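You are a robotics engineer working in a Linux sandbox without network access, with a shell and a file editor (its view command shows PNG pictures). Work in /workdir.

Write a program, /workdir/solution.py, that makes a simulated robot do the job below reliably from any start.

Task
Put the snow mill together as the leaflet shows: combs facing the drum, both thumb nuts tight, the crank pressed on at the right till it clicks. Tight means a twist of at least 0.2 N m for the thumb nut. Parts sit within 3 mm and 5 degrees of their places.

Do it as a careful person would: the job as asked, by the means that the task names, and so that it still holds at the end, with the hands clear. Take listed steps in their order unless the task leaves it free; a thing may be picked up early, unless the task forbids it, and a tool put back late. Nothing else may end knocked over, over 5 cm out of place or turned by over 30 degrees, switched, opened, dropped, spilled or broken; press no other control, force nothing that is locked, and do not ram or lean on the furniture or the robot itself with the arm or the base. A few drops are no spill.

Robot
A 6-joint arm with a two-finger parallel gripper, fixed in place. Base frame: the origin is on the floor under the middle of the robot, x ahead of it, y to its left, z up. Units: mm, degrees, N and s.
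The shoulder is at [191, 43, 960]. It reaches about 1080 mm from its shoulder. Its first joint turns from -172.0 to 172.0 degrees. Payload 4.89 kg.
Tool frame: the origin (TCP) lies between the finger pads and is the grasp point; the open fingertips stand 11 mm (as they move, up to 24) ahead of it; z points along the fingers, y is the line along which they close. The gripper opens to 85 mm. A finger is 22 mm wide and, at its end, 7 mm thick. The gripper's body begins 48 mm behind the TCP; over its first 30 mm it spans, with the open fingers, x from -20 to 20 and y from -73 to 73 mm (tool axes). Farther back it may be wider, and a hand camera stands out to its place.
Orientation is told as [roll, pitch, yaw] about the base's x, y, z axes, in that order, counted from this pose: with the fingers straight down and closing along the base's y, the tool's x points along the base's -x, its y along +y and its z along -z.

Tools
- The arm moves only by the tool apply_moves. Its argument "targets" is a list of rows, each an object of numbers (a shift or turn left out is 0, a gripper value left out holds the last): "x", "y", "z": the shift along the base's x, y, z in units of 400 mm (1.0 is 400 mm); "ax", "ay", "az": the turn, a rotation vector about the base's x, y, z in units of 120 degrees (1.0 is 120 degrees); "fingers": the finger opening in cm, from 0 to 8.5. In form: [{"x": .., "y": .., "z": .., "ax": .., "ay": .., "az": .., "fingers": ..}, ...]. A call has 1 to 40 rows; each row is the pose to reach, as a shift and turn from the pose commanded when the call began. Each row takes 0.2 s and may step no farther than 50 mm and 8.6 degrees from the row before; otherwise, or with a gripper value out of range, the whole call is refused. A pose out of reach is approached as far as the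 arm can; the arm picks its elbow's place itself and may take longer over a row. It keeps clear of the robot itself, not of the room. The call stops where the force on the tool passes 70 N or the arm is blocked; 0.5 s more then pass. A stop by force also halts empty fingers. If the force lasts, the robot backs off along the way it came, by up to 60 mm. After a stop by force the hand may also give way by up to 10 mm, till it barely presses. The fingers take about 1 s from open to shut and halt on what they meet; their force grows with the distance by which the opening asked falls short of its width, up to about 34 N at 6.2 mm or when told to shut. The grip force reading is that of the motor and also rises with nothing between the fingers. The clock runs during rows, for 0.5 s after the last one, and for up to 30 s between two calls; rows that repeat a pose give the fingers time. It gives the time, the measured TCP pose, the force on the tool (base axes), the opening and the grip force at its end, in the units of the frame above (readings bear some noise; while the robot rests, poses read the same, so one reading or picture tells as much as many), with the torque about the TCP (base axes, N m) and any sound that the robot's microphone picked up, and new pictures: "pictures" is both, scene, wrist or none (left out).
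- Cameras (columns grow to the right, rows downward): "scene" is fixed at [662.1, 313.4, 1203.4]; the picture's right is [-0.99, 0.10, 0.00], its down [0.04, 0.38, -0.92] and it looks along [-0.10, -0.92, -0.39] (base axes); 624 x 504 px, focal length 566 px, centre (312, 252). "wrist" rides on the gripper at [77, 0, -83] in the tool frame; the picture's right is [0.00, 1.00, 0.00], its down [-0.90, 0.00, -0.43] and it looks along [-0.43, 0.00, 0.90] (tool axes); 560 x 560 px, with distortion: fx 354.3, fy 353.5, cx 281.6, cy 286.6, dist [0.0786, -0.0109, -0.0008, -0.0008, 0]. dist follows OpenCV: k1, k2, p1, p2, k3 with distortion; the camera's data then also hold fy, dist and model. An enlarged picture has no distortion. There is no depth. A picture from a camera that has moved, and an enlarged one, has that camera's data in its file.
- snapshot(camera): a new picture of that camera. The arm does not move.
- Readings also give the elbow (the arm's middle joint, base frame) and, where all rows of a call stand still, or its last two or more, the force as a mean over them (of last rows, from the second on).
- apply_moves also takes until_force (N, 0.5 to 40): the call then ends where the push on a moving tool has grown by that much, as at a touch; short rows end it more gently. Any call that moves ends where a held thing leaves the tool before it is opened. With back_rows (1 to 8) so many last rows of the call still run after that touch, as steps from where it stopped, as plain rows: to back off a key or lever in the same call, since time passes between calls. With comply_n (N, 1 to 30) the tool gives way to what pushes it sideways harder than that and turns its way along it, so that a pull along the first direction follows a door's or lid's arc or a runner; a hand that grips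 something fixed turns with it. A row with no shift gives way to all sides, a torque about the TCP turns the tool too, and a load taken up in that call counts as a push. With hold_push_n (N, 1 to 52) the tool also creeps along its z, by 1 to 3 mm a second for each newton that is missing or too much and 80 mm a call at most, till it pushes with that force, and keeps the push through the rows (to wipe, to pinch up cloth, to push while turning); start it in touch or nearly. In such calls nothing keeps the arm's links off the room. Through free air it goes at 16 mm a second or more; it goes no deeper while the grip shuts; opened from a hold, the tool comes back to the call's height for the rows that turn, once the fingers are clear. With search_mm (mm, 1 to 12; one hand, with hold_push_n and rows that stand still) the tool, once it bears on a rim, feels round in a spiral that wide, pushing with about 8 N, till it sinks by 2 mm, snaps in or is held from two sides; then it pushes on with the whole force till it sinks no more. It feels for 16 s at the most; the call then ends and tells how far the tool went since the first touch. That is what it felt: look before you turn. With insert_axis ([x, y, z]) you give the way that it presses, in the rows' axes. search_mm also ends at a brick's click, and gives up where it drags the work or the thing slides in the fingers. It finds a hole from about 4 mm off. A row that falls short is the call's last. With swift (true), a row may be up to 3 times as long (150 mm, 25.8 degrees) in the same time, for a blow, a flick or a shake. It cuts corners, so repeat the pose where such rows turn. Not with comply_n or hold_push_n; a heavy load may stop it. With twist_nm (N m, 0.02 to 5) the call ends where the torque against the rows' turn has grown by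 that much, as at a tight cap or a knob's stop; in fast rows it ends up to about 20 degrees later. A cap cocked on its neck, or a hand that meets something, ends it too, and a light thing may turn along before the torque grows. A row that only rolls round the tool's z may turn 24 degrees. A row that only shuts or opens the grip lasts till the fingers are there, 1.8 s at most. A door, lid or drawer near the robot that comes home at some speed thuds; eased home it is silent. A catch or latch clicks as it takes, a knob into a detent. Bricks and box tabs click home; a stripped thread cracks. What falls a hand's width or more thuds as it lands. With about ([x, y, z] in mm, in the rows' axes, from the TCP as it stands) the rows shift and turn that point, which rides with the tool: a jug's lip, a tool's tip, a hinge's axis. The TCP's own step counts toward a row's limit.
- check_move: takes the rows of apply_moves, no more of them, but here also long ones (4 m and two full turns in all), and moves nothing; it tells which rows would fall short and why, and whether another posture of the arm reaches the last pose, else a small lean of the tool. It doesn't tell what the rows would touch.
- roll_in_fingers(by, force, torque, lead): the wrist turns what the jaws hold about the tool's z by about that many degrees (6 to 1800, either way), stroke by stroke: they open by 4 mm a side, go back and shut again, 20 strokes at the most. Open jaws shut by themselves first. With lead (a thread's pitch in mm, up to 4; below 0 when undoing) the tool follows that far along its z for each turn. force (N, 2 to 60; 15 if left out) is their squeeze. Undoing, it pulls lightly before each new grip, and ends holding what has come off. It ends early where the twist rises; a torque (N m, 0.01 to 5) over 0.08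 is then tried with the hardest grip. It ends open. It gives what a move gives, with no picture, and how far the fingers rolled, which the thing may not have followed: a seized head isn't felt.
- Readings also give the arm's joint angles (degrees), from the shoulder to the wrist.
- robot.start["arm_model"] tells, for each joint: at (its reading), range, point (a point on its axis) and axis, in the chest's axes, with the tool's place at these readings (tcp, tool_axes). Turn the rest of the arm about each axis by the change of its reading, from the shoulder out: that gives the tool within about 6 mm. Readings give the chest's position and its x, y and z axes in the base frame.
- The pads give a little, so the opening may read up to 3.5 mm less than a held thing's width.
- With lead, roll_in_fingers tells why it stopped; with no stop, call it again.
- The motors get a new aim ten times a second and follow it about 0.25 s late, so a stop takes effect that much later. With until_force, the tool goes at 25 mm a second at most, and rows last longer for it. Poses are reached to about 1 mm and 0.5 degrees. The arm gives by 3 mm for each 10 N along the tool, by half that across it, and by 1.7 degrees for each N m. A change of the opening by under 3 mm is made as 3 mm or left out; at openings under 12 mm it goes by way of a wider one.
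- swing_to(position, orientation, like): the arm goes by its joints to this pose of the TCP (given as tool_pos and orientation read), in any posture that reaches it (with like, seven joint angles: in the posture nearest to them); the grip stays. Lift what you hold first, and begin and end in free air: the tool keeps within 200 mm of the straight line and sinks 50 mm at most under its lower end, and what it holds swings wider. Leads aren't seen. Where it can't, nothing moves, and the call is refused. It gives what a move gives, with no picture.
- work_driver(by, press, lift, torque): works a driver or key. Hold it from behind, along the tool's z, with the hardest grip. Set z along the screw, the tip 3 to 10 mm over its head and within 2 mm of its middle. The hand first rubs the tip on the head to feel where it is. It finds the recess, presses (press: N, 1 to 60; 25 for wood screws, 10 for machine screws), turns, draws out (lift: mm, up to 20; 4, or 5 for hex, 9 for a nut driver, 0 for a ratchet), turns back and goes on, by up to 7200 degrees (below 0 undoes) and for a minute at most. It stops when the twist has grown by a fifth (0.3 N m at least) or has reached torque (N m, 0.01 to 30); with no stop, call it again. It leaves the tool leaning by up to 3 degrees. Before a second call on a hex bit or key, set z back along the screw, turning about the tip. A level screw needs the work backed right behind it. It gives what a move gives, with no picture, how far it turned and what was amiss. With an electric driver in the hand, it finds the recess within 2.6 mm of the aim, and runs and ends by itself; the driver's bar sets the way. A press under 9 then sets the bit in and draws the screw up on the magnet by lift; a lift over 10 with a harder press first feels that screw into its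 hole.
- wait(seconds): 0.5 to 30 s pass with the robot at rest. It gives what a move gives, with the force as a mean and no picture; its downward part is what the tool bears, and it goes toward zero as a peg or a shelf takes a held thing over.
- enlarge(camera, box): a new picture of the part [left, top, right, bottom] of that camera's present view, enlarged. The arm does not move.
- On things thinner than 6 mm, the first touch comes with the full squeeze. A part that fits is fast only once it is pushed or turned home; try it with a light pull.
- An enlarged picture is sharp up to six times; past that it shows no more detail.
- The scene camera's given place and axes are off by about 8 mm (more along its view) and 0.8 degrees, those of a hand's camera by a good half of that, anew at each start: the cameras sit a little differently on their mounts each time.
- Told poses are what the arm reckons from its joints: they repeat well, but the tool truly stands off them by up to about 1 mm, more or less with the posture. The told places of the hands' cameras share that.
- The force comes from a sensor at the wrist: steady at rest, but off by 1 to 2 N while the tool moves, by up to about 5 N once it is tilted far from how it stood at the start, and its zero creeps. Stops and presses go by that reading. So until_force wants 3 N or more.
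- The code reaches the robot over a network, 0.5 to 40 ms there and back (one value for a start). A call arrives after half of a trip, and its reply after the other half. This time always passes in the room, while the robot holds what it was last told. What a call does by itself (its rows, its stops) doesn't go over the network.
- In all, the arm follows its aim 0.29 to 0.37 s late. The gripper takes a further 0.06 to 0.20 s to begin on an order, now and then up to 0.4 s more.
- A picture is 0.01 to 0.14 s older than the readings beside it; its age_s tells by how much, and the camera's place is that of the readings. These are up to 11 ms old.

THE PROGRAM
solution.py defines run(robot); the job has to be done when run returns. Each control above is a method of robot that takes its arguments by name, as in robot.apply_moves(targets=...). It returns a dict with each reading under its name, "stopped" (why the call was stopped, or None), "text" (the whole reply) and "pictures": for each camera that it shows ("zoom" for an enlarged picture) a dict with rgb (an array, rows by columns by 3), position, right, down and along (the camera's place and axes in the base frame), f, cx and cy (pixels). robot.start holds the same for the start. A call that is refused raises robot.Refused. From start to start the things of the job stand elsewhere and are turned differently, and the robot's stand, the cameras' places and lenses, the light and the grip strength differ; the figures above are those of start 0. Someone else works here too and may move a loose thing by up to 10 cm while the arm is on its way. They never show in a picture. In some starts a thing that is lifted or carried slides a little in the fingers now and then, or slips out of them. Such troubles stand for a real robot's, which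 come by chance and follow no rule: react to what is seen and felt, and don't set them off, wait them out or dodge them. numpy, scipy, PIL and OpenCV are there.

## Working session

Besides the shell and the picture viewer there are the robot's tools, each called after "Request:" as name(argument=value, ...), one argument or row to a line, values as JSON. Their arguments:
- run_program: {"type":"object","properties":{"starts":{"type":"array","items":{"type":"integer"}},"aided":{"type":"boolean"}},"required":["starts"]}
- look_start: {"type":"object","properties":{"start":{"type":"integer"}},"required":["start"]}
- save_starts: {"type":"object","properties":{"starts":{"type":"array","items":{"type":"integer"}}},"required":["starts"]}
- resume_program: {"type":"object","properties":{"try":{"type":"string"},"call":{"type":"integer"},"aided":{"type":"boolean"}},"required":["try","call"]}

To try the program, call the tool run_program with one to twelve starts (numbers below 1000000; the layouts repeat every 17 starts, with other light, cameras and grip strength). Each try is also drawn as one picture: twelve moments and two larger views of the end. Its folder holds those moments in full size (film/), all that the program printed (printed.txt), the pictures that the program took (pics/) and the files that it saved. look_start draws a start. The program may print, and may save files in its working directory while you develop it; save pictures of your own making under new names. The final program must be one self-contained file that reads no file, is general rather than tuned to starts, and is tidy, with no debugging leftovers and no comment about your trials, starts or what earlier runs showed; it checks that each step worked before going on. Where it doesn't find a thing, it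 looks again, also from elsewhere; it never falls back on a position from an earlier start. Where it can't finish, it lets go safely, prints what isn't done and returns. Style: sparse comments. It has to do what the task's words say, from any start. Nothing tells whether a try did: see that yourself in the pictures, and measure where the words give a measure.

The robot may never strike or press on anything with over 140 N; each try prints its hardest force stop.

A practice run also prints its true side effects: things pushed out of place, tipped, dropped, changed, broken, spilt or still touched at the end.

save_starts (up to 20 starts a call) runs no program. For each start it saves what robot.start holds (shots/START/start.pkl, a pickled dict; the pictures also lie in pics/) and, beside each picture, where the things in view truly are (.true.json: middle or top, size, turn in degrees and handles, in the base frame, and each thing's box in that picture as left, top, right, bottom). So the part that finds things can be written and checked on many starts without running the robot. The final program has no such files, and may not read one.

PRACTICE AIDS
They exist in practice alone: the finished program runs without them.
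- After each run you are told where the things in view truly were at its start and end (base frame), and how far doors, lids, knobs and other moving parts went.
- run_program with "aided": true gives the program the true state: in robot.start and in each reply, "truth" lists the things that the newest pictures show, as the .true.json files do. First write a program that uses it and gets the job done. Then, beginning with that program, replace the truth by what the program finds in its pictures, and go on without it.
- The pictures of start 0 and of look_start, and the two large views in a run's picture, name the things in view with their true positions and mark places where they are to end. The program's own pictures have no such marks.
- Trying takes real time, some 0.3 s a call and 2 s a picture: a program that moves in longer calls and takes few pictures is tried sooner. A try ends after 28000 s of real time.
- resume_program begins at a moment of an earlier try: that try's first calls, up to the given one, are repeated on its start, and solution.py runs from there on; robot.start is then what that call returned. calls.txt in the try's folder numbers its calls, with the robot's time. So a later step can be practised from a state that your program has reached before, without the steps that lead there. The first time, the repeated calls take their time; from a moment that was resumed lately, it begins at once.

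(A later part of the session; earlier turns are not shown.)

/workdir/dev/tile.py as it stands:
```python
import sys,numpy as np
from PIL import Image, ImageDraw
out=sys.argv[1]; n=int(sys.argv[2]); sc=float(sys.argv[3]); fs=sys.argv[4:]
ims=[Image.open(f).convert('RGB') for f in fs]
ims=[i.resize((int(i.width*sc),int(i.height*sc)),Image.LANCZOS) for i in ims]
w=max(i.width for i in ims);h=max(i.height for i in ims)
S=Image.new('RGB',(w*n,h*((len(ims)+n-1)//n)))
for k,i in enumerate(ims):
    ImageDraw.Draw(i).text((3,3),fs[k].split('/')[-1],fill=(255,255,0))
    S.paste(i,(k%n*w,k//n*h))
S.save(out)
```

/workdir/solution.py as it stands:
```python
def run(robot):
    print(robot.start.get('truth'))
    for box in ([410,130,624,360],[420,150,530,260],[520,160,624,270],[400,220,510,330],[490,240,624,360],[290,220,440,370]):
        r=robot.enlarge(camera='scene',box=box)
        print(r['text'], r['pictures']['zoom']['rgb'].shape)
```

View /workdir/v/t.png

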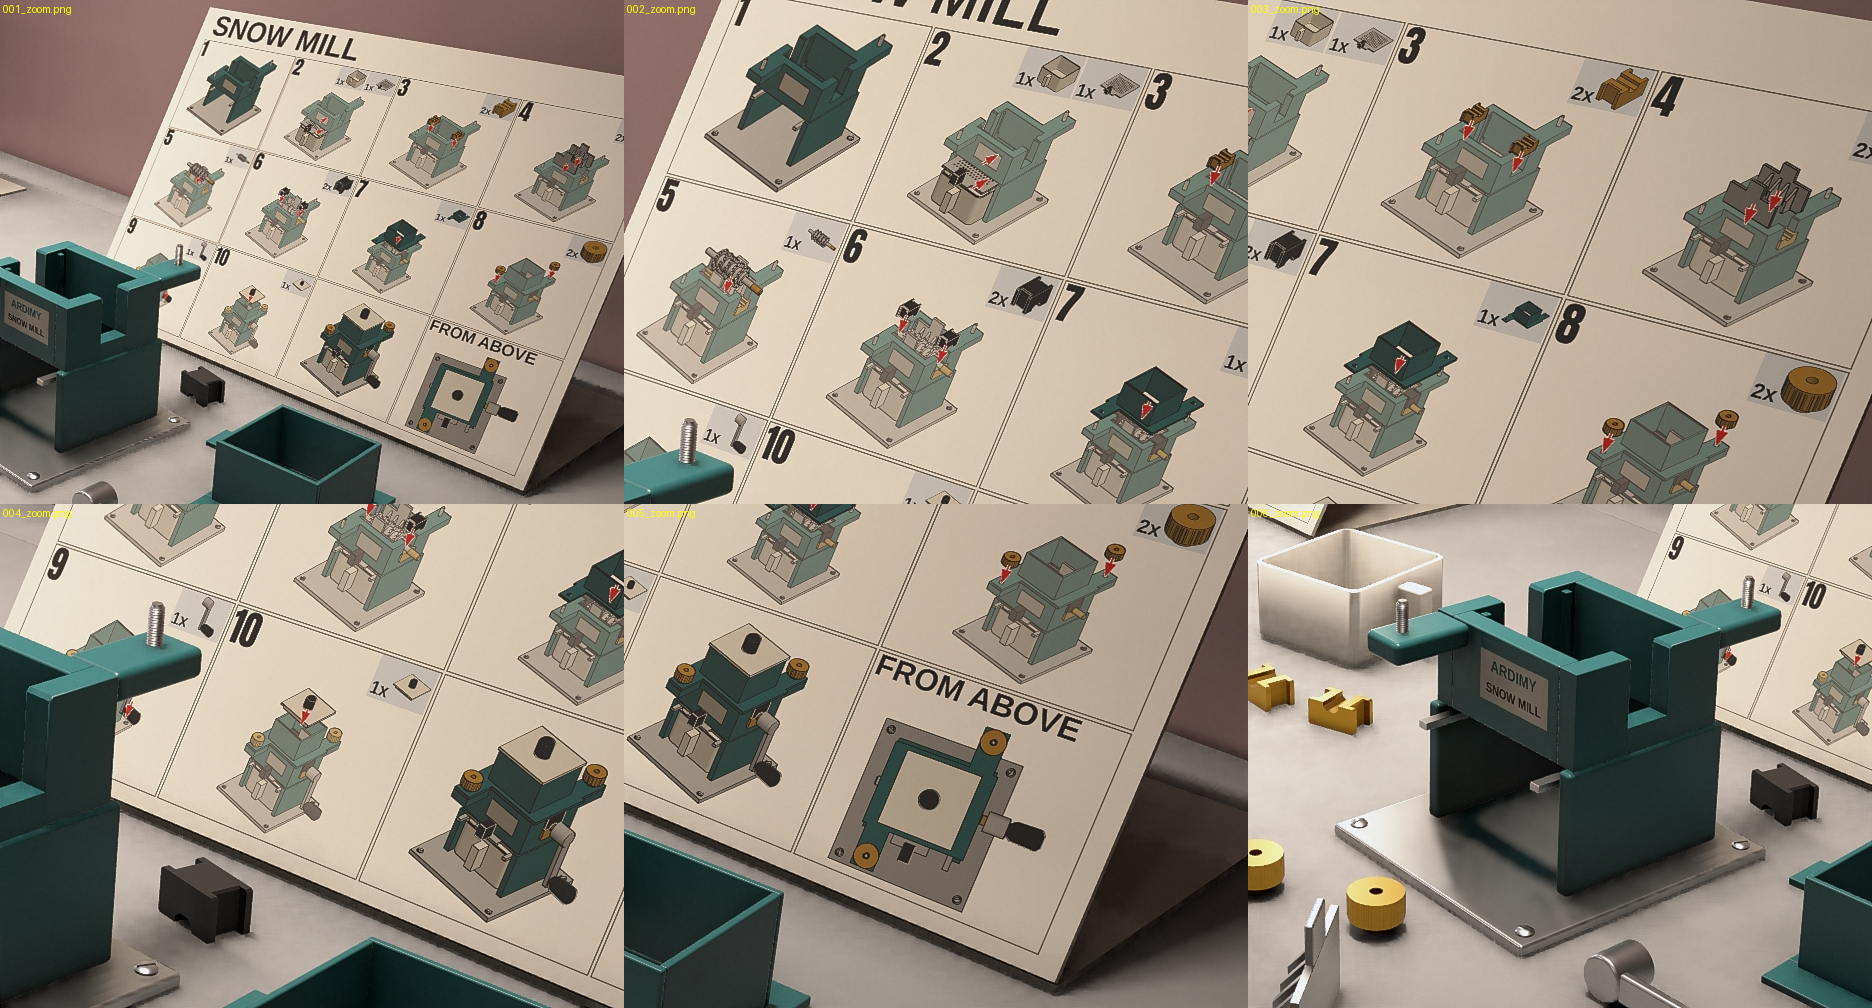

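```bash
cd /workdir; cat > dev/xlib.py <<'E'
import numpy as np, cv2, pickle, time
from scipy.spatial.transform import Rotation as Rot
R0=np.diag([-1.,1.,-1.])
def rpy2R(o): return Rot.from_euler('xyz',o,degrees=True).as_matrix()@R0
def Rz(a): return Rot.from_euler('z',a,degrees=True).as_matrix()
def Ry(a): return Rot.from_euler('y',a,degrees=True).as_matrix()
def Rx(a): return Rot.from_euler('x',a,degrees=True).as_matrix()
def down(yaw,pitch=0): return Rz(yaw)@Ry(pitch)@R0
CAM=np.array([77.,0,-83.])
class X:
    def __init__(s,robot):
        s.r=robot; s.last=robot.start; s.p=np.array(s.last['tool_pos'],float); s.R=rpy2R(s.last['orientation']); s.shots=[]
    def yawpitch(s):
        o=s.last['orientation']; j=s.last['joint angles']
        y=j[0]-j[6]
        return o[2]+360*round((y-o[2])/360),o[1]
    def go(s,p,yaw,pitch=0,fingers=None,step=45,**kw):
        y0,q0=s.yawpitch(); p=np.array(p,float); p0=s.p.copy()
        n=int(max(1,np.ceil(np.linalg.norm(p-p0)/step),np.ceil(np.hypot(yaw-y0,pitch-q0)/8)))
        P=[(p0+(p-p0)*k/n,down(y0+(yaw-y0)*k/n,q0+(pitch-q0)*k/n)) for k in range(1,n+1)]
        while P:
            c,P=P[:20],P[20:]
            rows=[]
            for a,R in c:
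                d=(a-s.p)/400; w=Rot.from_matrix(R@s.R.T).as_rotvec(degrees=True)/120
                row=dict(x=d[0],y=d[1],z=d[2],ax=w[0],ay=w[1],az=w[2])
                if fingers is not None: row['fingers']=fingers/10
                rows.append({k:float(v) for k,v in row.items()})
            s.last=s.r.apply_moves(targets=rows,**kw); s.p,s.R=c[-1]
            if s.last['stopped']:
                print('STOP',s.last['text']); s.p=np.array(s.last['tool_pos'],float); s.R=rpy2R(s.last['orientation']); break
        return s.last
    def view(s,T,yaw,dist,pitch=25.5,safe=None):
        R=down(yaw,pitch); al=R@np.array([-0.4305,0,0.9026])
        p=np.array(T,float)-al*dist-R@CAM
        if safe is not None and p[2]<safe: print('too low',p); return None
        return s.go(p,yaw,pitch)
    def shot(s,name,T=None,size=None):
        if T is None: r=s.r.snapshot(camera='wrist'); pic=r['pictures']['wrist']
        else:
            R=rpy2R(s.last['orientation']); c=np.array(s.last['tool_pos'])+R@CAM
            A=R@np.array([[0,1,0],[-.9026,0,-.4305],[-.4305,0,.9026]]).T
            q=A.T@(np.array(T)-c); u=281.6+354.3*q[0]/q[2]; v=286.6+354.3*q[1]/q[2]; h=max(47,354.3*size/2/q[2])
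            box=[int(max(0,u-h)),int(max(0,v-h)),int(min(560,u+h)),int(min(560,v+h))]
            r=s.r.enlarge(camera='wrist',box=box); pic=r['pictures']['zoom']; pic['box']=box
        pic['name']=name; pic['tool_pos']=s.last['tool_pos']; pic['orientation']=s.last['orientation']; pic['joints']=s.last['joint angles']
        s.shots.append(pic); return pic
    def save(s): pickle.dump(s.shots,open('shots.pkl','wb'))
E
cat dev/xlib.py > solution.py; cat >> solution.py <<'E'
def run(robot):
    x=X(robot)
    r=x.go([380,-450,1080],-55); print(r['text']); print(r.keys())
    T=[370,-600,800]
    for yaw in (-55,-145,35):
        r=x.view(T,yaw,330); print(r['text'],x.p)
        x.shot('ov'); p=x.shot('z',T,220); print({k:v for k,v in p.items() if k!='rgb'})
    x.save()
E
```

```text
(no output)
```

Request:
run_program(
  starts=[15],
)

```text
start 15: the program ran to its end; ended at 13 s after 11 calls; force stops 0; side effects: none; picture: runs/004_start15/film.png
truly, at the start (base frame, mm): snow screen middle [626.0, -652.0, 751.0], turned -75.0 degrees; snow drawer middle [493.0, -840.0, 766.0], turned -122.0 degrees; brass bearing middle [483.0, -709.0, 748.0], turned -115.0 degrees; bearing keeper middle [543.0, -570.0, 750.0], turned 125.0 degrees; steel comb middle [521.0, -456.0, 770.0], turned -42.0 degrees; brass bearing middle [533.0, -736.0, 748.0], turned -136.0 degrees; bearing keeper middle [235.0, -636.0, 750.0], turned -145.0 degrees; steel comb middle [445.0, -397.0, 770.0], turned -91.0 degrees; toothed drum middle [346.0, -284.0, 773.0], turned 46.0 degrees; mill hopper middle [179.0, -482.0, 765.0], turned 51.0 degrees; hopper lid middle [213.0, -327.0, 756.0], turned 151.0 degrees; thumb nut middle [490.0, -517.0, 749.0],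 turned -164.0 degrees; thumb nut middle [427.0, -488.0, 749.0], turned 55.0 degrees; mill crank middle [300.0, -413.0, 751.0], turned 140.0 degrees; drum rest middle [353.0, -289.0, 757.0], turned 136.0 degrees
truly, at the end (base frame, mm): snow screen middle [626.0, -652.0, 751.0], turned -75.0 degrees; snow drawer middle [493.0, -840.0, 766.0], turned -122.0 degrees; brass bearing middle [483.0, -709.0, 748.0], turned -115.0 degrees; bearing keeper middle [543.0, -570.0, 750.0], turned 125.0 degrees; steel comb middle [521.0, -456.0, 770.0], turned -42.0 degrees; brass bearing middle [533.0, -736.0, 748.0], turned -136.0 degrees; bearing keeper middle [235.0, -636.0, 750.0], turned -145.0 degrees; steel comb middle [445.0, -397.0, 770.0], turned -91.0 degrees; toothed drum middle [346.0, -284.0, 773.0], turned 46.0 degrees; mill hopper middle [179.0, -482.0, 765.0], turned 51.0 degrees; hopper lid middle [213.0, -327.0, 756.0], turned 151.0 degrees; thumb nut middle [490.0, -517.0, 749.0], turned -164.0 degrees; thumb nut middle [427.0, -488.0, 749.0], turned 55.0 degrees; mill crank middle [300.0, -413.0, 751.0], turned 140.0 degrees; leaflet middle [115.0, -728.0, 873.0], turned 139.0 degrees; drum rest middle [353.0, -289.0, 757.0], turned 136.0 degrees
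.04, 0.06, -0.01]
width: 85.1
grip_force: 0.1
joint angles: [-70.9, 49.0, 0.0, 34.6, 59.0, 96.7, -14.3]
elbow: [172.1, -301.2, 1238.9]
joints allow a turn about the tool's z of: [190.0, -160.0]
chest position: [-0.1, -0.0, 960.0]
chest axes: [[1.0, -0.0001, 0.0], [0.0001, 1.0, 0.0], [0.0, 0.0, 1.0]] [ 389.37084733 -627.66443701 1021.93887354]
{'position': array([ 370.2, -600. , 1127.9]), 'right': array([ 8.200e-01,  5.724e-01, -1.000e-04]), 'down': array([ 5.724e-01, -8.200e-01, -5.000e-04]), 'along': array([-3.e-04,  5.e-04, -1.e+00]), 'f': 846.0, 'cx': 278.7, 'cy': 281.1, 'age_s': 0.032, 'box': [164, 168, 400, 404], 'name': 'z', 'tool_pos': [389.1, -628.1, 1022.1], 'orientation': [0.0, 25.5, -55.1], 'joints': [-70.9, 49.0, 0.0, 34.6, 59.0, 96.7, -14.3]}
time_s: 7.0
tool_pos: [342.2, -619.3, 1021.5]
orientation: [-0.4, 25.5, -145.3]
force: [1.2, -0.9, -0.3]
moment: [0.13, 0.13, 0.07]
width: 85.1
grip_force: 0.1
joint angles: [-84.7, 29.9, 0.0, 69.7, 86.0, 68.2, 57.9]
elbow: [86.0, -210.0, 1329.0]
joints allow a turn about the tool's z of: [110.0, -230.0]
chest position: [-0.2, -0.0, 960.0]
chest axes: [[1.0, 0.0, 0.0001], [0.0, 1.0, 0.0], [-0.0001, 0.0, 1.0]] [ 342.33556299 -619.37084733 1021.93887354]
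{'position': array([ 370.4, -600. , 1128.2]), 'right': array([ 0.5722, -0.8202, -0.0054]), 'down': array([-8.202e-01, -5.722e-01,  1.000e-04]), 'along': array([-0.0032,  0.0044, -1.    ]), 'f': 844.4, 'cx': 277.6, 'cy': 281.1, 'age_s': 0.044, 'box': [164, 168, 401, 404], 'name': 'z', 'tool_pos': [342.2, -619.3, 1021.5], 'orientation': [-0.4, 25.5, -145.3], 'joints': [-84.7, 29.9, 0.0, 69.7, 86.0, 68.2, 57.9]}
time_s: 13.0
tool_pos: [397.9, -580.3, 1022.1]
orientation: [-0.2, 25.5, 34.9]
force: [-0.6, 0.2, 0.2]
moment: [-0.01, -0.11, 0.03]
width: 85.1
grip_force: 0.1
joint angles: [-62.4, 25.2, 0.0, 81.2, 110.1, 115.2, -98.2]
elbow: [150.0, -157.1, 1345.0]
joints allow a turn about the tool's z of: [270.0, -70.0]
chest position: [-0.1, -0.0, 960.0]
chest axes: [[1.0, 0.0, 0.0], [0.0, 1.0, 0.0], [0.0, 0.0, 1.0]] [ 397.66443701 -580.62915267 1021.93887354]
{'position': array([ 370.3, -598.8, 1128.8]), 'right': array([-0.5736,  0.8192, -0.0024]), 'down': array([8.192e-01, 5.736e-01, 6.000e-04]), 'along': array([ 0.0019, -0.0016, -1.    ]), 'f': 846.0, 'cx': 278.7, 'cy': 281.1, 'age_s': 0.052, 'box': [164, 168, 400, 404], 'name': 'z', 'tool_pos': [397.9, -580.3, 1022.1], 'orientation': [-0.2, 25.5, 34.9], 'joints': [-62.4, 25.2, 0.0, 81.2, 110.1, 115.2, -98.2]}
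```

```bash
cd /workdir; head -c 1200 runs/004_start15/printed.txt; ls runs/004_start15 runs/004_start15/pics; cat runs/004_start15/calls.txt | cut -c1-200; python3 dev/tile.py v/t.png 3 1 runs/004_start15/pics/00{1,3,5,2,4,6}*.png
```

```text
time_s: 2.2
tool_pos: [379.5, -450.5, 1079.4]
orientation: [-0.3, 0.0, -55.1]
force: [0.0, 0.0, 0.6]
moment: [0.01, -0.01, 0.0]
width: 85.1
grip_force: 0.1
joint angles: [-68.6, 6.6, 0.0, 92.3, 98.9, 90.3, -13.4]
elbow: [84.0, -43.1, 1382.0]
joints allow a turn about the tool's z of: [180.0, -160.0]
chest position: [-0.1, -0.0, 960.0]
chest axes: [[1.0, -0.0001, 0.0], [0.0001, 1.0, 0.0], [0.0, 0.0, 1.0]]
dict_keys(['stopped', 'text', 'time_s', 'tool_pos', 'orientation', 'force', 'moment', 'width', 'grip_force', 'joint angles', 'elbow', "joints allow a turn about the tool's z of", 'chest position', 'chest axes', 'pictures'])
time_s: 3.9
tool_pos: [389.1, -628.1, 1022.1]
orientation: [0.0, 25.5, -55.1]
force: [0.6, 0.1, 0.6]
moment: [-0.04, 0.06, -0.01]
width: 85.1
grip_force: 0.1
joint angles: [-70.9, 49.0, 0.0, 34.6, 59.0, 96.7, -14.3]
elbow: [172.1, -301.2, 1238.9]
joints allow a turn about the tool's z of: [190.0, -160.0]
chest position: [-0.1, -0.0, 960.0]
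chest axes: [[1.0, -0.0001, 0.0], [0.0001, 1.0, 0.0], [0.0, 0.0, 1.0]] [ 389.37084733 -627.66443701 1021.93887354]
{'position': array([ 370.2, -600. , 1127.9]), 'right': array([ 8.200e-01,  5.724e-01, -1.000e-04]), 'down': arrruns/004_start15:
calls.txt
film
film.png
pics
printed.txt
shots.pkl
solution.py

runs/004_start15/pics:
000_scene.json
000_scene.png
000_wrist.json
000_wrist.png
003_wrist.json
003_wrist.png
004_zoom.json
004_zoom.png
007_wrist.json
007_wrist.png
008_zoom.json
008_zoom.png
012_wrist.json
012_wrist.png
013_zoom.json
013_zoom.png
1 2.2 s apply_moves
2 3.9 s apply_moves
3 3.9 s snapshot
4 3.9 s enlarge
5 7.0 s apply_moves
6 7.0 s snapshot
7 7.0 s enlarge
8 11.7 s apply_moves
9 13.0 s apply_moves
10 13.1 s snapshot
11 13.1 s enlargeTraceback (most recent call last):
  File "/workdir/dev/tile.py", line 4, in <module>
    ims=[Image.open(f).convert('RGB') for f in fs]
         ~~~~~~~~~~^^^
    fp = builtins.open(filename, "rb")
FileNotFoundError: [Errno 2] No such file or directory: 'runs/004_start15/pics/001*.png'
```

View /workdir/v/t.png

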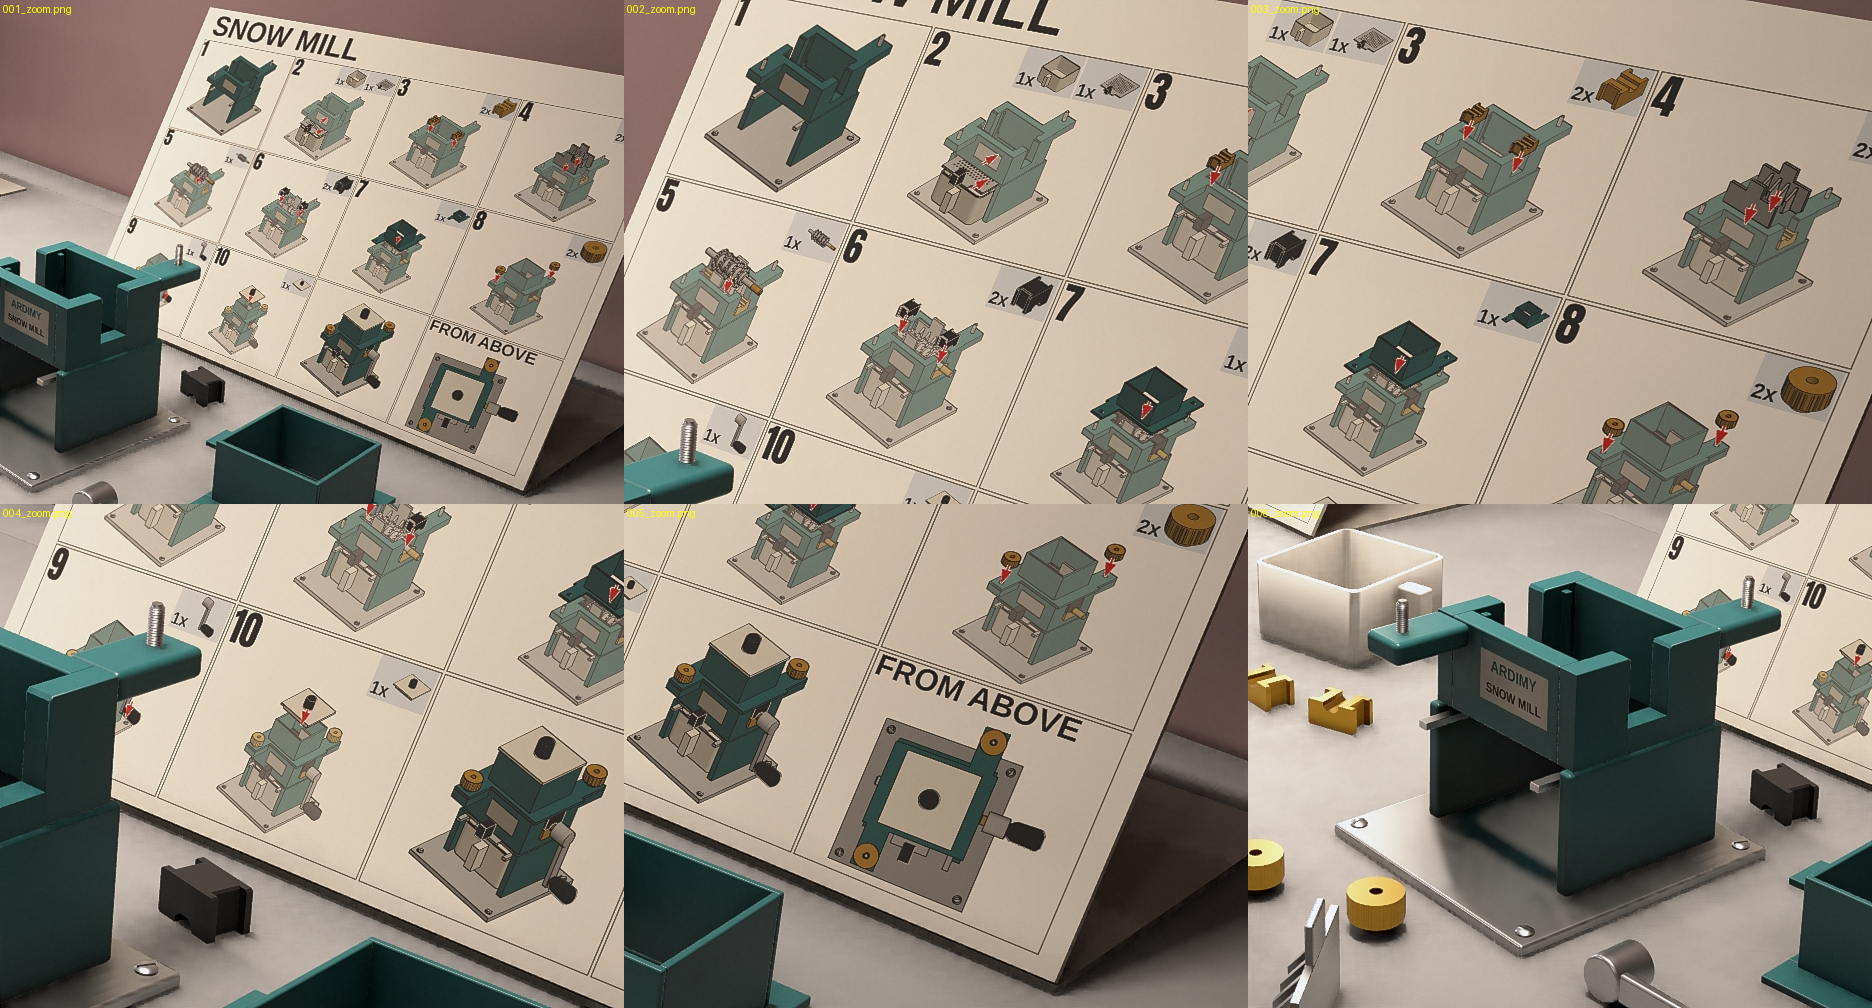

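```bash
cd /workdir; python3 dev/tile.py v/t.png 3 1 runs/004_start15/pics/{003,007,012,004,008,013}*.png
```

```text
(no output)
```

View /workdir/v/t.png

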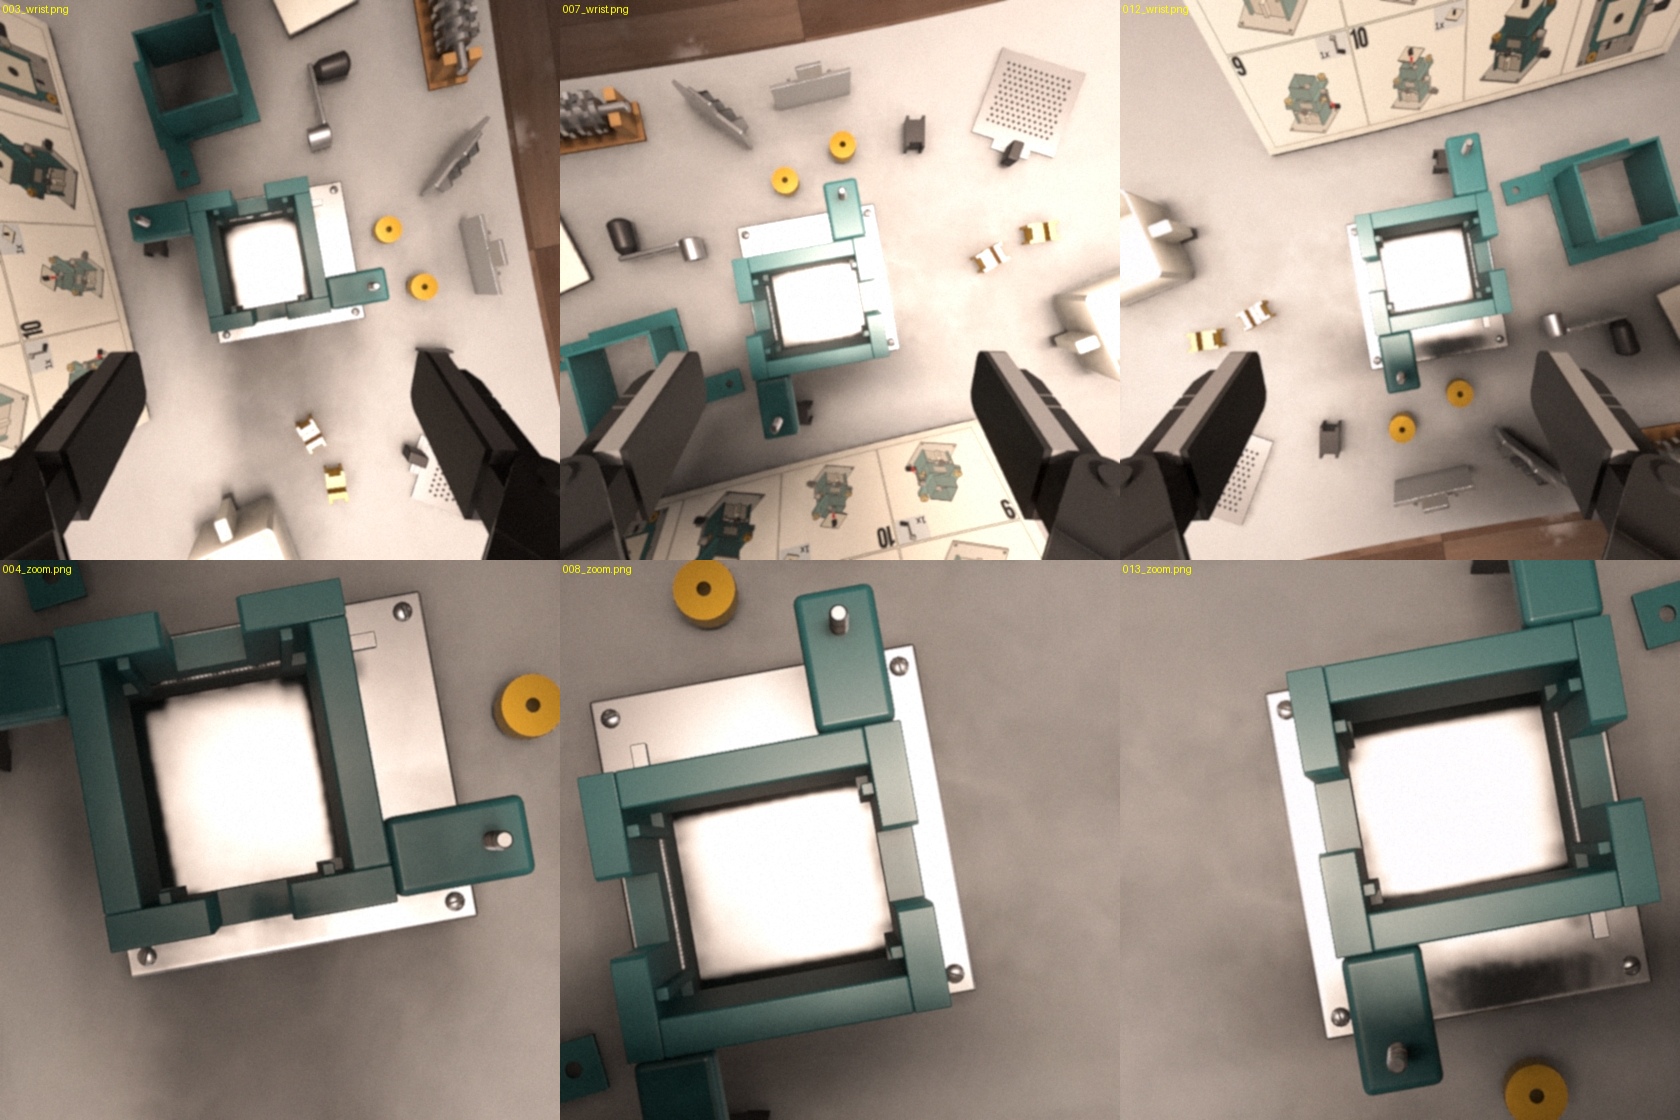

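```bash
cd /workdir; cat dev/xlib.py > solution.py; cat >> solution.py <<'E'
def run(robot):
    x=X(robot)
    def V(name,T,yaw,dist,pitch,size,up=None):
        if up:
            y,q=x.yawpitch(); x.go([x.p[0],x.p[1],max(x.p[2],up)],y,q)
            R=down(yaw,pitch); p=np.array(T,float)-R@np.array([-0.4305,0,0.9026])*dist-R@CAM
            x.go([p[0],p[1],max(p[2],up)],yaw,pitch)
        x.view(T,yaw,dist,pitch); robot.wait(seconds=0.5); x.last=robot.wait(seconds=0.5)
        x.shot(name,T,size); print(name,x.last['tool_pos'],x.p.round(1),x.last['orientation'])
    T=[367,-588,850]
    V('mill',T,-45,230,25.5,200,1000)
    V('mill',T,-135,230,25.5,200)
    V('mill',T,-135,260,-10,200)
    V('mill',[367,-588,805],-135,280,-45,190)
    V('mill',[367,-588,805],-115,280,-35,200)
    V('mill',[367,-588,820],-45,280,-35,220,1000)
    V('mill',T,-45,260,-5,200)
    V('mill',T,0,260,0,200)
    V('mill',T,45,240,20,200)
    V('mill',T,-180,260,0,200)
    V('mill',T,-225,260,0,200)
    P=dict(screen=([626,-652,745],-75,130),drawer=([493,-840,766],-122,140),bear=([483,-709,748],-115,50),keep=([543,-570,750],125,50),comb=([521,-456,770],-42,100),
       nut=([490,-517,749],0,40),drum=([346,-284,773],46,160),lid=([213,-327,756],151,120),crank=([300,-413,751],140,110),hopper=([179,-482,765],51,200))
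    Y=dict(screen=[-75,-165,-120],drawer=[-122,-77,-32],bear=[-115,-205,-160],keep=[-55,-145,-100],comb=[-42,-132,48],nut=[-100],drum=[-134,-44,-224],lid=[-119,-75],crank=[-40,-130,-220],hopper=[-129,-39,-85])
    for k,(T,yw,size) in P.items():
        d=max(200,size*1.2)
        V(k,T,Y[k][0],d+(50 if k in('bear','nut','keep','crank') else 0),25.5,size,980)
        for y in Y[k]:
            V(k,T,y,260,-30,size,980)
    x.save()
E
```

```text
(no output)
```

Request:
run_program(
  starts=[15],
)

```text
start 15: the program crashed; ended at 61 s after 52 calls; force stops 0; side effects: none; picture: runs/005_start15/film.png
truly, at the start (base frame, mm): snow screen middle [626.0, -652.0, 751.0], turned -75.0 degrees; snow drawer middle [493.0, -840.0, 766.0], turned -122.0 degrees; brass bearing middle [483.0, -709.0, 748.0], turned -115.0 degrees; bearing keeper middle [543.0, -570.0, 750.0], turned 125.0 degrees; steel comb middle [521.0, -456.0, 770.0], turned -42.0 degrees; brass bearing middle [533.0, -736.0, 748.0], turned -136.0 degrees; bearing keeper middle [235.0, -636.0, 750.0], turned -145.0 degrees; steel comb middle [445.0, -397.0, 770.0], turned -91.0 degrees; toothed drum middle [346.0, -284.0, 773.0], turned 46.0 degrees; mill hopper middle [179.0, -482.0, 765.0], turned 51.0 degrees; hopper lid middle [213.0, -327.0, 756.0], turned 151.0 degrees; thumb nut middle [490.0, -517.0, 749.0], turned -164.0 degrees; thumb nut middle [427.0, -488.0, 749.0], turned 55.0 degrees; mill crank middle [300.0, -413.0, 751.0], turned 140.0 degrees; drum rest middle [353.0, -289.0, 757.0], turned 136.0 degrees
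truly, at the end (base frame, mm): snow screen middle [626.0, -652.0, 751.0], turned -75.0 degrees; snow drawer middle [493.0, -840.0, 766.0], turned -122.0 degrees; brass bearing middle [483.0, -709.0, 748.0], turned -115.0 degrees; bearing keeper middle [543.0, -570.0, 750.0], turned 125.0 degrees; steel comb middle [521.0, -456.0, 770.0], turned -42.0 degrees; brass bearing middle [533.0, -736.0, 748.0], turned -136.0 degrees; bearing keeper middle [235.0, -636.0, 750.0], turned -145.0 degrees; steel comb middle [445.0, -397.0, 770.0], turned -91.0 degrees; toothed drum middle [346.0, -284.0, 773.0], turned 46.0 degrees; mill hopper middle [179.0, -482.0, 765.0], turned 51.0 degrees; hopper lid middle [213.0, -327.0, 756.0], turned 151.0 degrees; thumb nut middle [490.0, -517.0, 749.0], turned -164.0 degrees; thumb nut middle [427.0, -488.0, 749.0], turned 55.0 degrees; mill crank middle [300.0, -413.0, 751.0], turned 140.0 degrees; turntable platter middle [693.0, -891.0, 756.0], turned -45.0 degrees
mill [391.4, -611.5, 972.7] [ 390.9 -611.9  971.9] [0.0, 25.5, -44.9]
mill [343.5, -611.9, 971.7] [ 343.1 -611.9  971.9] [-0.2, 25.5, -135.1]
mill [409.4, -545.3, 993.8] [ 409.9 -545.1  993.3] [0.0, -10.0, -135.0]
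mill [473.9, -480.7, 894.4] [ 473.6 -481.4  894.2] [0.2, -45.0, -134.9]
mill [423.4, -467.4, 919.1] [ 423.2 -467.4  919.1] [0.0, -34.9, -115.0]
mill [272.7, -494.5, 933.8] [ 272.9 -493.9  934.1] [0.0, -35.0, -45.0]
mill [332.7, -554.2, 998.3] [ 333.  -554.   998.1] [0.1, -5.1, -45.1]
mill [331.9, -587.9, 1001.9] [ 332.1 -588.  1001.7] [-0.1, 0.1, -0.2]
mill [381.5, -573.2, 984.5] [ 381.8 -573.2  984.6] [-0.1, 20.1, 45.0]
mill [401.8, -588.1, 1001.8] [ 401.9 -588.  1001.7] [-0.1, 0.1, -180.0]
mill [391.9, -613.1, 1002.0] [ 391.7 -612.7 1001.7] [-0.2, 0.1, 135.0]
Traceback (most recent call last):
  File "solution.py", line 75, in run
    V(k,T,Y[k][0],d+(50 if k in('bear','nut','keep','crank') else 0),25.5,size,980)
    ~^^^^^^^^^^^^^^^^^^^^^^^^^^^^^^^^^^^^^^^^^^^^^^^^^^^^^^^^^^^^^^^^^^^^^^^^^^^^^^
  File "solution.py", line 56, in V
    x.view(T,yaw,dist,pitch); robot.wait(seconds=0.5); x.last=robot.wait(seconds=0.5)
    ~~~~~~^^^^^^^^^^^^^^^^^^
  File "solution.py", line 37, in view
    return s.go(p,yaw,pitch)
           ~~~~^^^^^^^^^^^^^
  File "solution.py", line 29, in go
    s.last=s.r.apply_moves(targets=rows,**kw); s.p,s.R=c[-1]
           ~~~~~~~~~~~~~~~^^^^^^^^^^^^^^^^^^^
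Refused: row 1 steps farther than a row can; nothing moved
```

```bash
cd /workdir; python3 - <<'E'
s=open('dev/xlib.py').read()
s=s.replace("y0,q0=s.yawpitch(); p=","y0,q0=s.yawpitch(); s.sync(); p=").replace("np.hypot(yaw-y0,pitch-q0)/8)","np.hypot(yaw-y0,pitch-q0)/7.5)")
s=s.replace("    def go(","""    def sync(s):
        p=np.array(s.last['tool_pos'],float); R=rpy2R(s.last['orientation'])
        if np.linalg.norm(p-s.p)>3 or np.degrees(Rot.from_matrix(R@s.R.T).magnitude())>1.2:
            print('short',s.last['text'],s.p); s.p=p; s.R=R
    def go(""")
open('dev/xlib.py','w').write(s)
t=open('solution.py').read()
t=t[t.index('def run('):]
t=t.replace("robot.wait(seconds=0.5); x.last","x.last")
t=t.replace("x.shot(name,T,size);","x.shot(name,T,size); x.save();")
t=t.replace("V(k,T,Y[k][0],d+","V(k,T,Y[k][0]-(90 if k=='screen' else 0),d+")
open('solution.py','w').write(s+t)
E
tail -25 solution.py
```

```text
            R=down(yaw,pitch); p=np.array(T,float)-R@np.array([-0.4305,0,0.9026])*dist-R@CAM
            x.go([p[0],p[1],max(p[2],up)],yaw,pitch)
        x.view(T,yaw,dist,pitch); x.last=robot.wait(seconds=0.5)
        x.shot(name,T,size); x.save(); print(name,x.last['tool_pos'],x.p.round(1),x.last['orientation'])
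    T=[367,-588,850]
    V('mill',T,-45,230,25.5,200,1000)
    V('mill',T,-135,230,25.5,200)
    V('mill',T,-135,260,-10,200)
    V('mill',[367,-588,805],-135,280,-45,190)
    V('mill',[367,-588,805],-115,280,-35,200)
    V('mill',[367,-588,820],-45,280,-35,220,1000)
    V('mill',T,-45,260,-5,200)
    V('mill',T,0,260,0,200)
    V('mill',T,45,240,20,200)
    V('mill',T,-180,260,0,200)
    V('mill',T,-225,260,0,200)
    P=dict(screen=([626,-652,745],-75,130),drawer=([493,-840,766],-122,140),bear=([483,-709,748],-115,50),keep=([543,-570,750],125,50),comb=([521,-456,770],-42,100),
       nut=([490,-517,749],0,40),drum=([346,-284,773],46,160),lid=([213,-327,756],151,120),crank=([300,-413,751],140,110),hopper=([179,-482,765],51,200))
    Y=dict(screen=[-75,-165,-120],drawer=[-122,-77,-32],bear=[-115,-205,-160],keep=[-55,-145,-100],comb=[-42,-132,48],nut=[-100],drum=[-134,-44,-224],lid=[-119,-75],crank=[-40,-130,-220],hopper=[-129,-39,-85])
    for k,(T,yw,size) in P.items():
        d=max(200,size*1.2)
        V(k,T,Y[k][0]-(90 if k=='screen' else 0),d+(50 if k in('bear','nut','keep','crank') else 0),25.5,size,980)
        for y in Y[k]:
            V(k,T,y,260,-30,size,980)
    x.save()
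```

Request:
run_program(
  starts=[15],
)

```text
start 15: the program ran to its end; ended at 277 s after 226 calls; force stops 0; side effects: none; picture: runs/006_start15/film.png
truly, at the start (base frame, mm): snow screen middle [626.0, -652.0, 751.0], turned -75.0 degrees; snow drawer middle [493.0, -840.0, 766.0], turned -122.0 degrees; brass bearing middle [483.0, -709.0, 748.0], turned -115.0 degrees; bearing keeper middle [543.0, -570.0, 750.0], turned 125.0 degrees; steel comb middle [521.0, -456.0, 770.0], turned -42.0 degrees; brass bearing middle [533.0, -736.0, 748.0], turned -136.0 degrees; bearing keeper middle [235.0, -636.0, 750.0], turned -145.0 degrees; steel comb middle [445.0, -397.0, 770.0], turned -91.0 degrees; toothed drum middle [346.0, -284.0, 773.0], turned 46.0 degrees; mill hopper middle [179.0, -482.0, 765.0], turned 51.0 degrees; hopper lid middle [213.0, -327.0, 756.0], turned 151.0 degrees; thumb nut middle [490.0, -517.0, 749.0], turned -164.0 degrees; thumb nut middle [427.0, -488.0, 749.0], turned 55.0 degrees; mill crank middle [300.0, -413.0, 751.0], turned 140.0 degrees; drum rest middle [353.0, -289.0, 757.0], turned 136.0 degrees
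truly, at the end (base frame, mm): snow screen middle [626.0, -652.0, 751.0], turned -75.0 degrees; snow drawer middle [493.0, -840.0, 766.0], turned -122.0 degrees; brass bearing middle [483.0, -709.0, 748.0], turned -115.0 degrees; bearing keeper middle [543.0, -570.0, 750.0], turned 125.0 degrees; steel comb middle [521.0, -456.0, 770.0], turned -42.0 degrees; brass bearing middle [533.0, -736.0, 748.0], turned -136.0 degrees; bearing keeper middle [235.0, -636.0, 750.0], turned -145.0 degrees; steel comb middle [445.0, -397.0, 770.0], turned -91.0 degrees; toothed drum middle [346.0, -284.0, 773.0], turned 46.0 degrees; mill hopper middle [179.0, -482.0, 765.0], turned 51.0 degrees; hopper lid middle [213.0, -327.0, 756.0], turned 151.0 degrees; thumb nut middle [490.0, -517.0, 749.0], turned -164.0 degrees; thumb nut middle [427.0, -488.0, 749.0], turned 55.0 degrees; mill crank middle [300.0, -413.0, 751.0], turned 140.0 degrees; drum rest middle [353.0, -289.0, 757.0], turned 136.0 degrees; leaflet middle [115.0, -728.0, 873.0], turned 139.0 degrees
 arm can: row 1 (row 1: the arm would meet the robot's body; short by 11.0 mm and 0.0 degrees)
joints allow a turn about the tool's z of: [190.0, -150.0]
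chest position: [-0.1, -0.0, 960.0]
chest axes: [[1.0, 0.0, 0.0], [0.0, 1.0, 0.0], [0.0, 0.0, 1.0]] [ 185.54233595 -224.5266027   980.        ]
crank [324.9, -435.1, 892.8] [ 325.9 -434.7  892.9] [0.2, 25.4, -40.0]
crank [218.1, -344.4, 864.6] [ 218.7 -344.8  864.9] [0.3, -30.1, -40.1]
crank [367.9, -331.1, 864.2] [ 368.2 -331.7  864.9] [0.0, -30.2, -130.0]
crank [380.5, -480.7, 864.7] [ 381.3 -481.2  864.9] [0.1, -29.8, 140.2]
hopper [157.3, -508.1, 896.7] [ 157.7 -508.2  896.9] [0.2, 25.4, -128.8]
hopper [245.4, -399.5, 878.4] [ 245.8 -399.6  878.9] [0.2, -29.7, -129.0]
short time_s: 270.6
tool_pos: [141.3, -410.2, 979.3]
orientation: [0.1, -30.0, -66.2]
force: [1.4, 0.0, 0.3]
moment: [0.05, 0.16, -0.02]
width: 85.1
grip_force: 0.0
joint angles: [-110.3, -21.7, 0.0, 143.0, 143.8, 69.6, -40.1]
elbow: [120.9, 145.1, 1354.9]
out of reach, approached as far as the arm can: row 9 (row 9: the arm would meet the robot's body; short by 8.0 mm and 5.0 degrees)
joints allow a turn about the tool's z of: [210.0, -130.0]
chest position: [-0.1, -0.0, 960.0]
chest axes: [[1.0, -0.0001, 0.0], [0.0001, 1.0, 0.0], [0.0, 0.0, 1.0]] [  96.55393147 -415.2364901   980.        ]
hopper [141.3, -410.2, 979.3] [  96.6 -415.2  878.9] [0.1, -29.9, -66.2]
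short time_s: 272.4
tool_pos: [141.3, -410.2, 979.3]
orientation: [0.1, -29.9, -66.2]
force: [1.0, 0.2, 0.2]
mean force: [1.11, 0.24, 0.18]
moment: [0.03, 0.11, 0.0]
width: 85.1
grip_force: 0.1
joint angles: [-110.2, -21.7, 0.0, 143.0, 143.8, 69.7, -40.0]
elbow: [120.9, 145.1, 1354.9]
chest position: [-0.1, -0.0, 960.0]
chest axes: [[1.0, 0.0, 0.0], [0.0, 1.0, 0.0], [0.0, 0.0, 1.0]] [  96.55393147 -415.2364901   878.89026914]
short time_s: 273.4
tool_pos: [141.3, -410.2, 979.3]
orientation: [0.1, -29.9, -66.2]
force: [0.5, 0.3, 0.3]
moment: [0.02, 0.06, 0.03]
width: 85.1
grip_force: 0.1
joint angles: [-110.2, -21.7, 0.0, 143.0, 143.8, 69.7, -40.0]
elbow: [120.9, 145.1, 1354.9]
out of reach, approached as far as the arm can: row 1 (row 1: the arm would meet the robot's body; short by 23.0 mm and 0.0 degrees)
joints allow a turn about the tool's z of: [210.0, -130.0]
chest position: [-0.1, -0.0, 960.0]
chest axes: [[1.0, 0.0, 0.0], [0.0, 1.0, 0.0], [0.0, 0.0, 1.0]] [  96.55393147 -415.2364901   980.        ]
hopper [169.5, -376.0, 879.5] [ 169.8 -376.3  878.9] [0.1, -30.1, -85.0]
```

```bash
cd /workdir; cat > dev/show.py <<'E'
import sys,pickle,numpy as np
from PIL import Image, ImageDraw
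S=pickle.load(open(sys.argv[1],'rb')); n=int(sys.argv[2]); sc=float(sys.argv[3]); ids=eval(sys.argv[4])
ims=[Image.fromarray(S[i]['rgb']) for i in ids]
ims=[i.resize((int(i.width*sc),int(i.height*sc)),Image.LANCZOS) for i in ims]
w=max(i.width for i in ims);h=max(i.height for i in ims)
O=Image.new('RGB',(w*n,h*((len(ims)+n-1)//n)))
for k,(i,j) in enumerate(zip(ims,ids)):
    ImageDraw.Draw(i).text((3,3),f"{j} {S[j].get('name','')}",fill=(255,255,0))
    O.paste(i,(k%n*w,k//n*h))
O.save('v/t.png')
E
cp runs/006_start15/shots.pkl dev/s6.pkl; python3 -c "
import pickle
for i,s in enumerate(pickle.load(open('dev/s6.pkl','rb'))): print(i,s['name'],end='; ')
"; python3 dev/show.py dev/s6.pkl 3 1 "range(9)"
```

```text
0 mill; 1 mill; 2 mill; 3 mill; 4 mill; 5 mill; 6 mill; 7 mill; 8 mill; 9 mill; 10 mill; 11 screen; 12 screen; 13 screen; 14 screen; 15 drawer; 16 drawer; 17 drawer; 18 drawer; 19 bear; 20 bear; 21 bear; 22 bear; 23 keep; 24 keep; 25 keep; 26 keep; 27 comb; 28 comb; 29 comb; 30 comb; 31 nut; 32 nut; 33 drum; 34 drum; 35 drum; 36 drum; 37 lid; 38 lid; 39 lid; 40 crank; 41 crank; 42 crank; 43 crank; 44 hopper; 45 hopper; 46 hopper; 47 hopper; 
```

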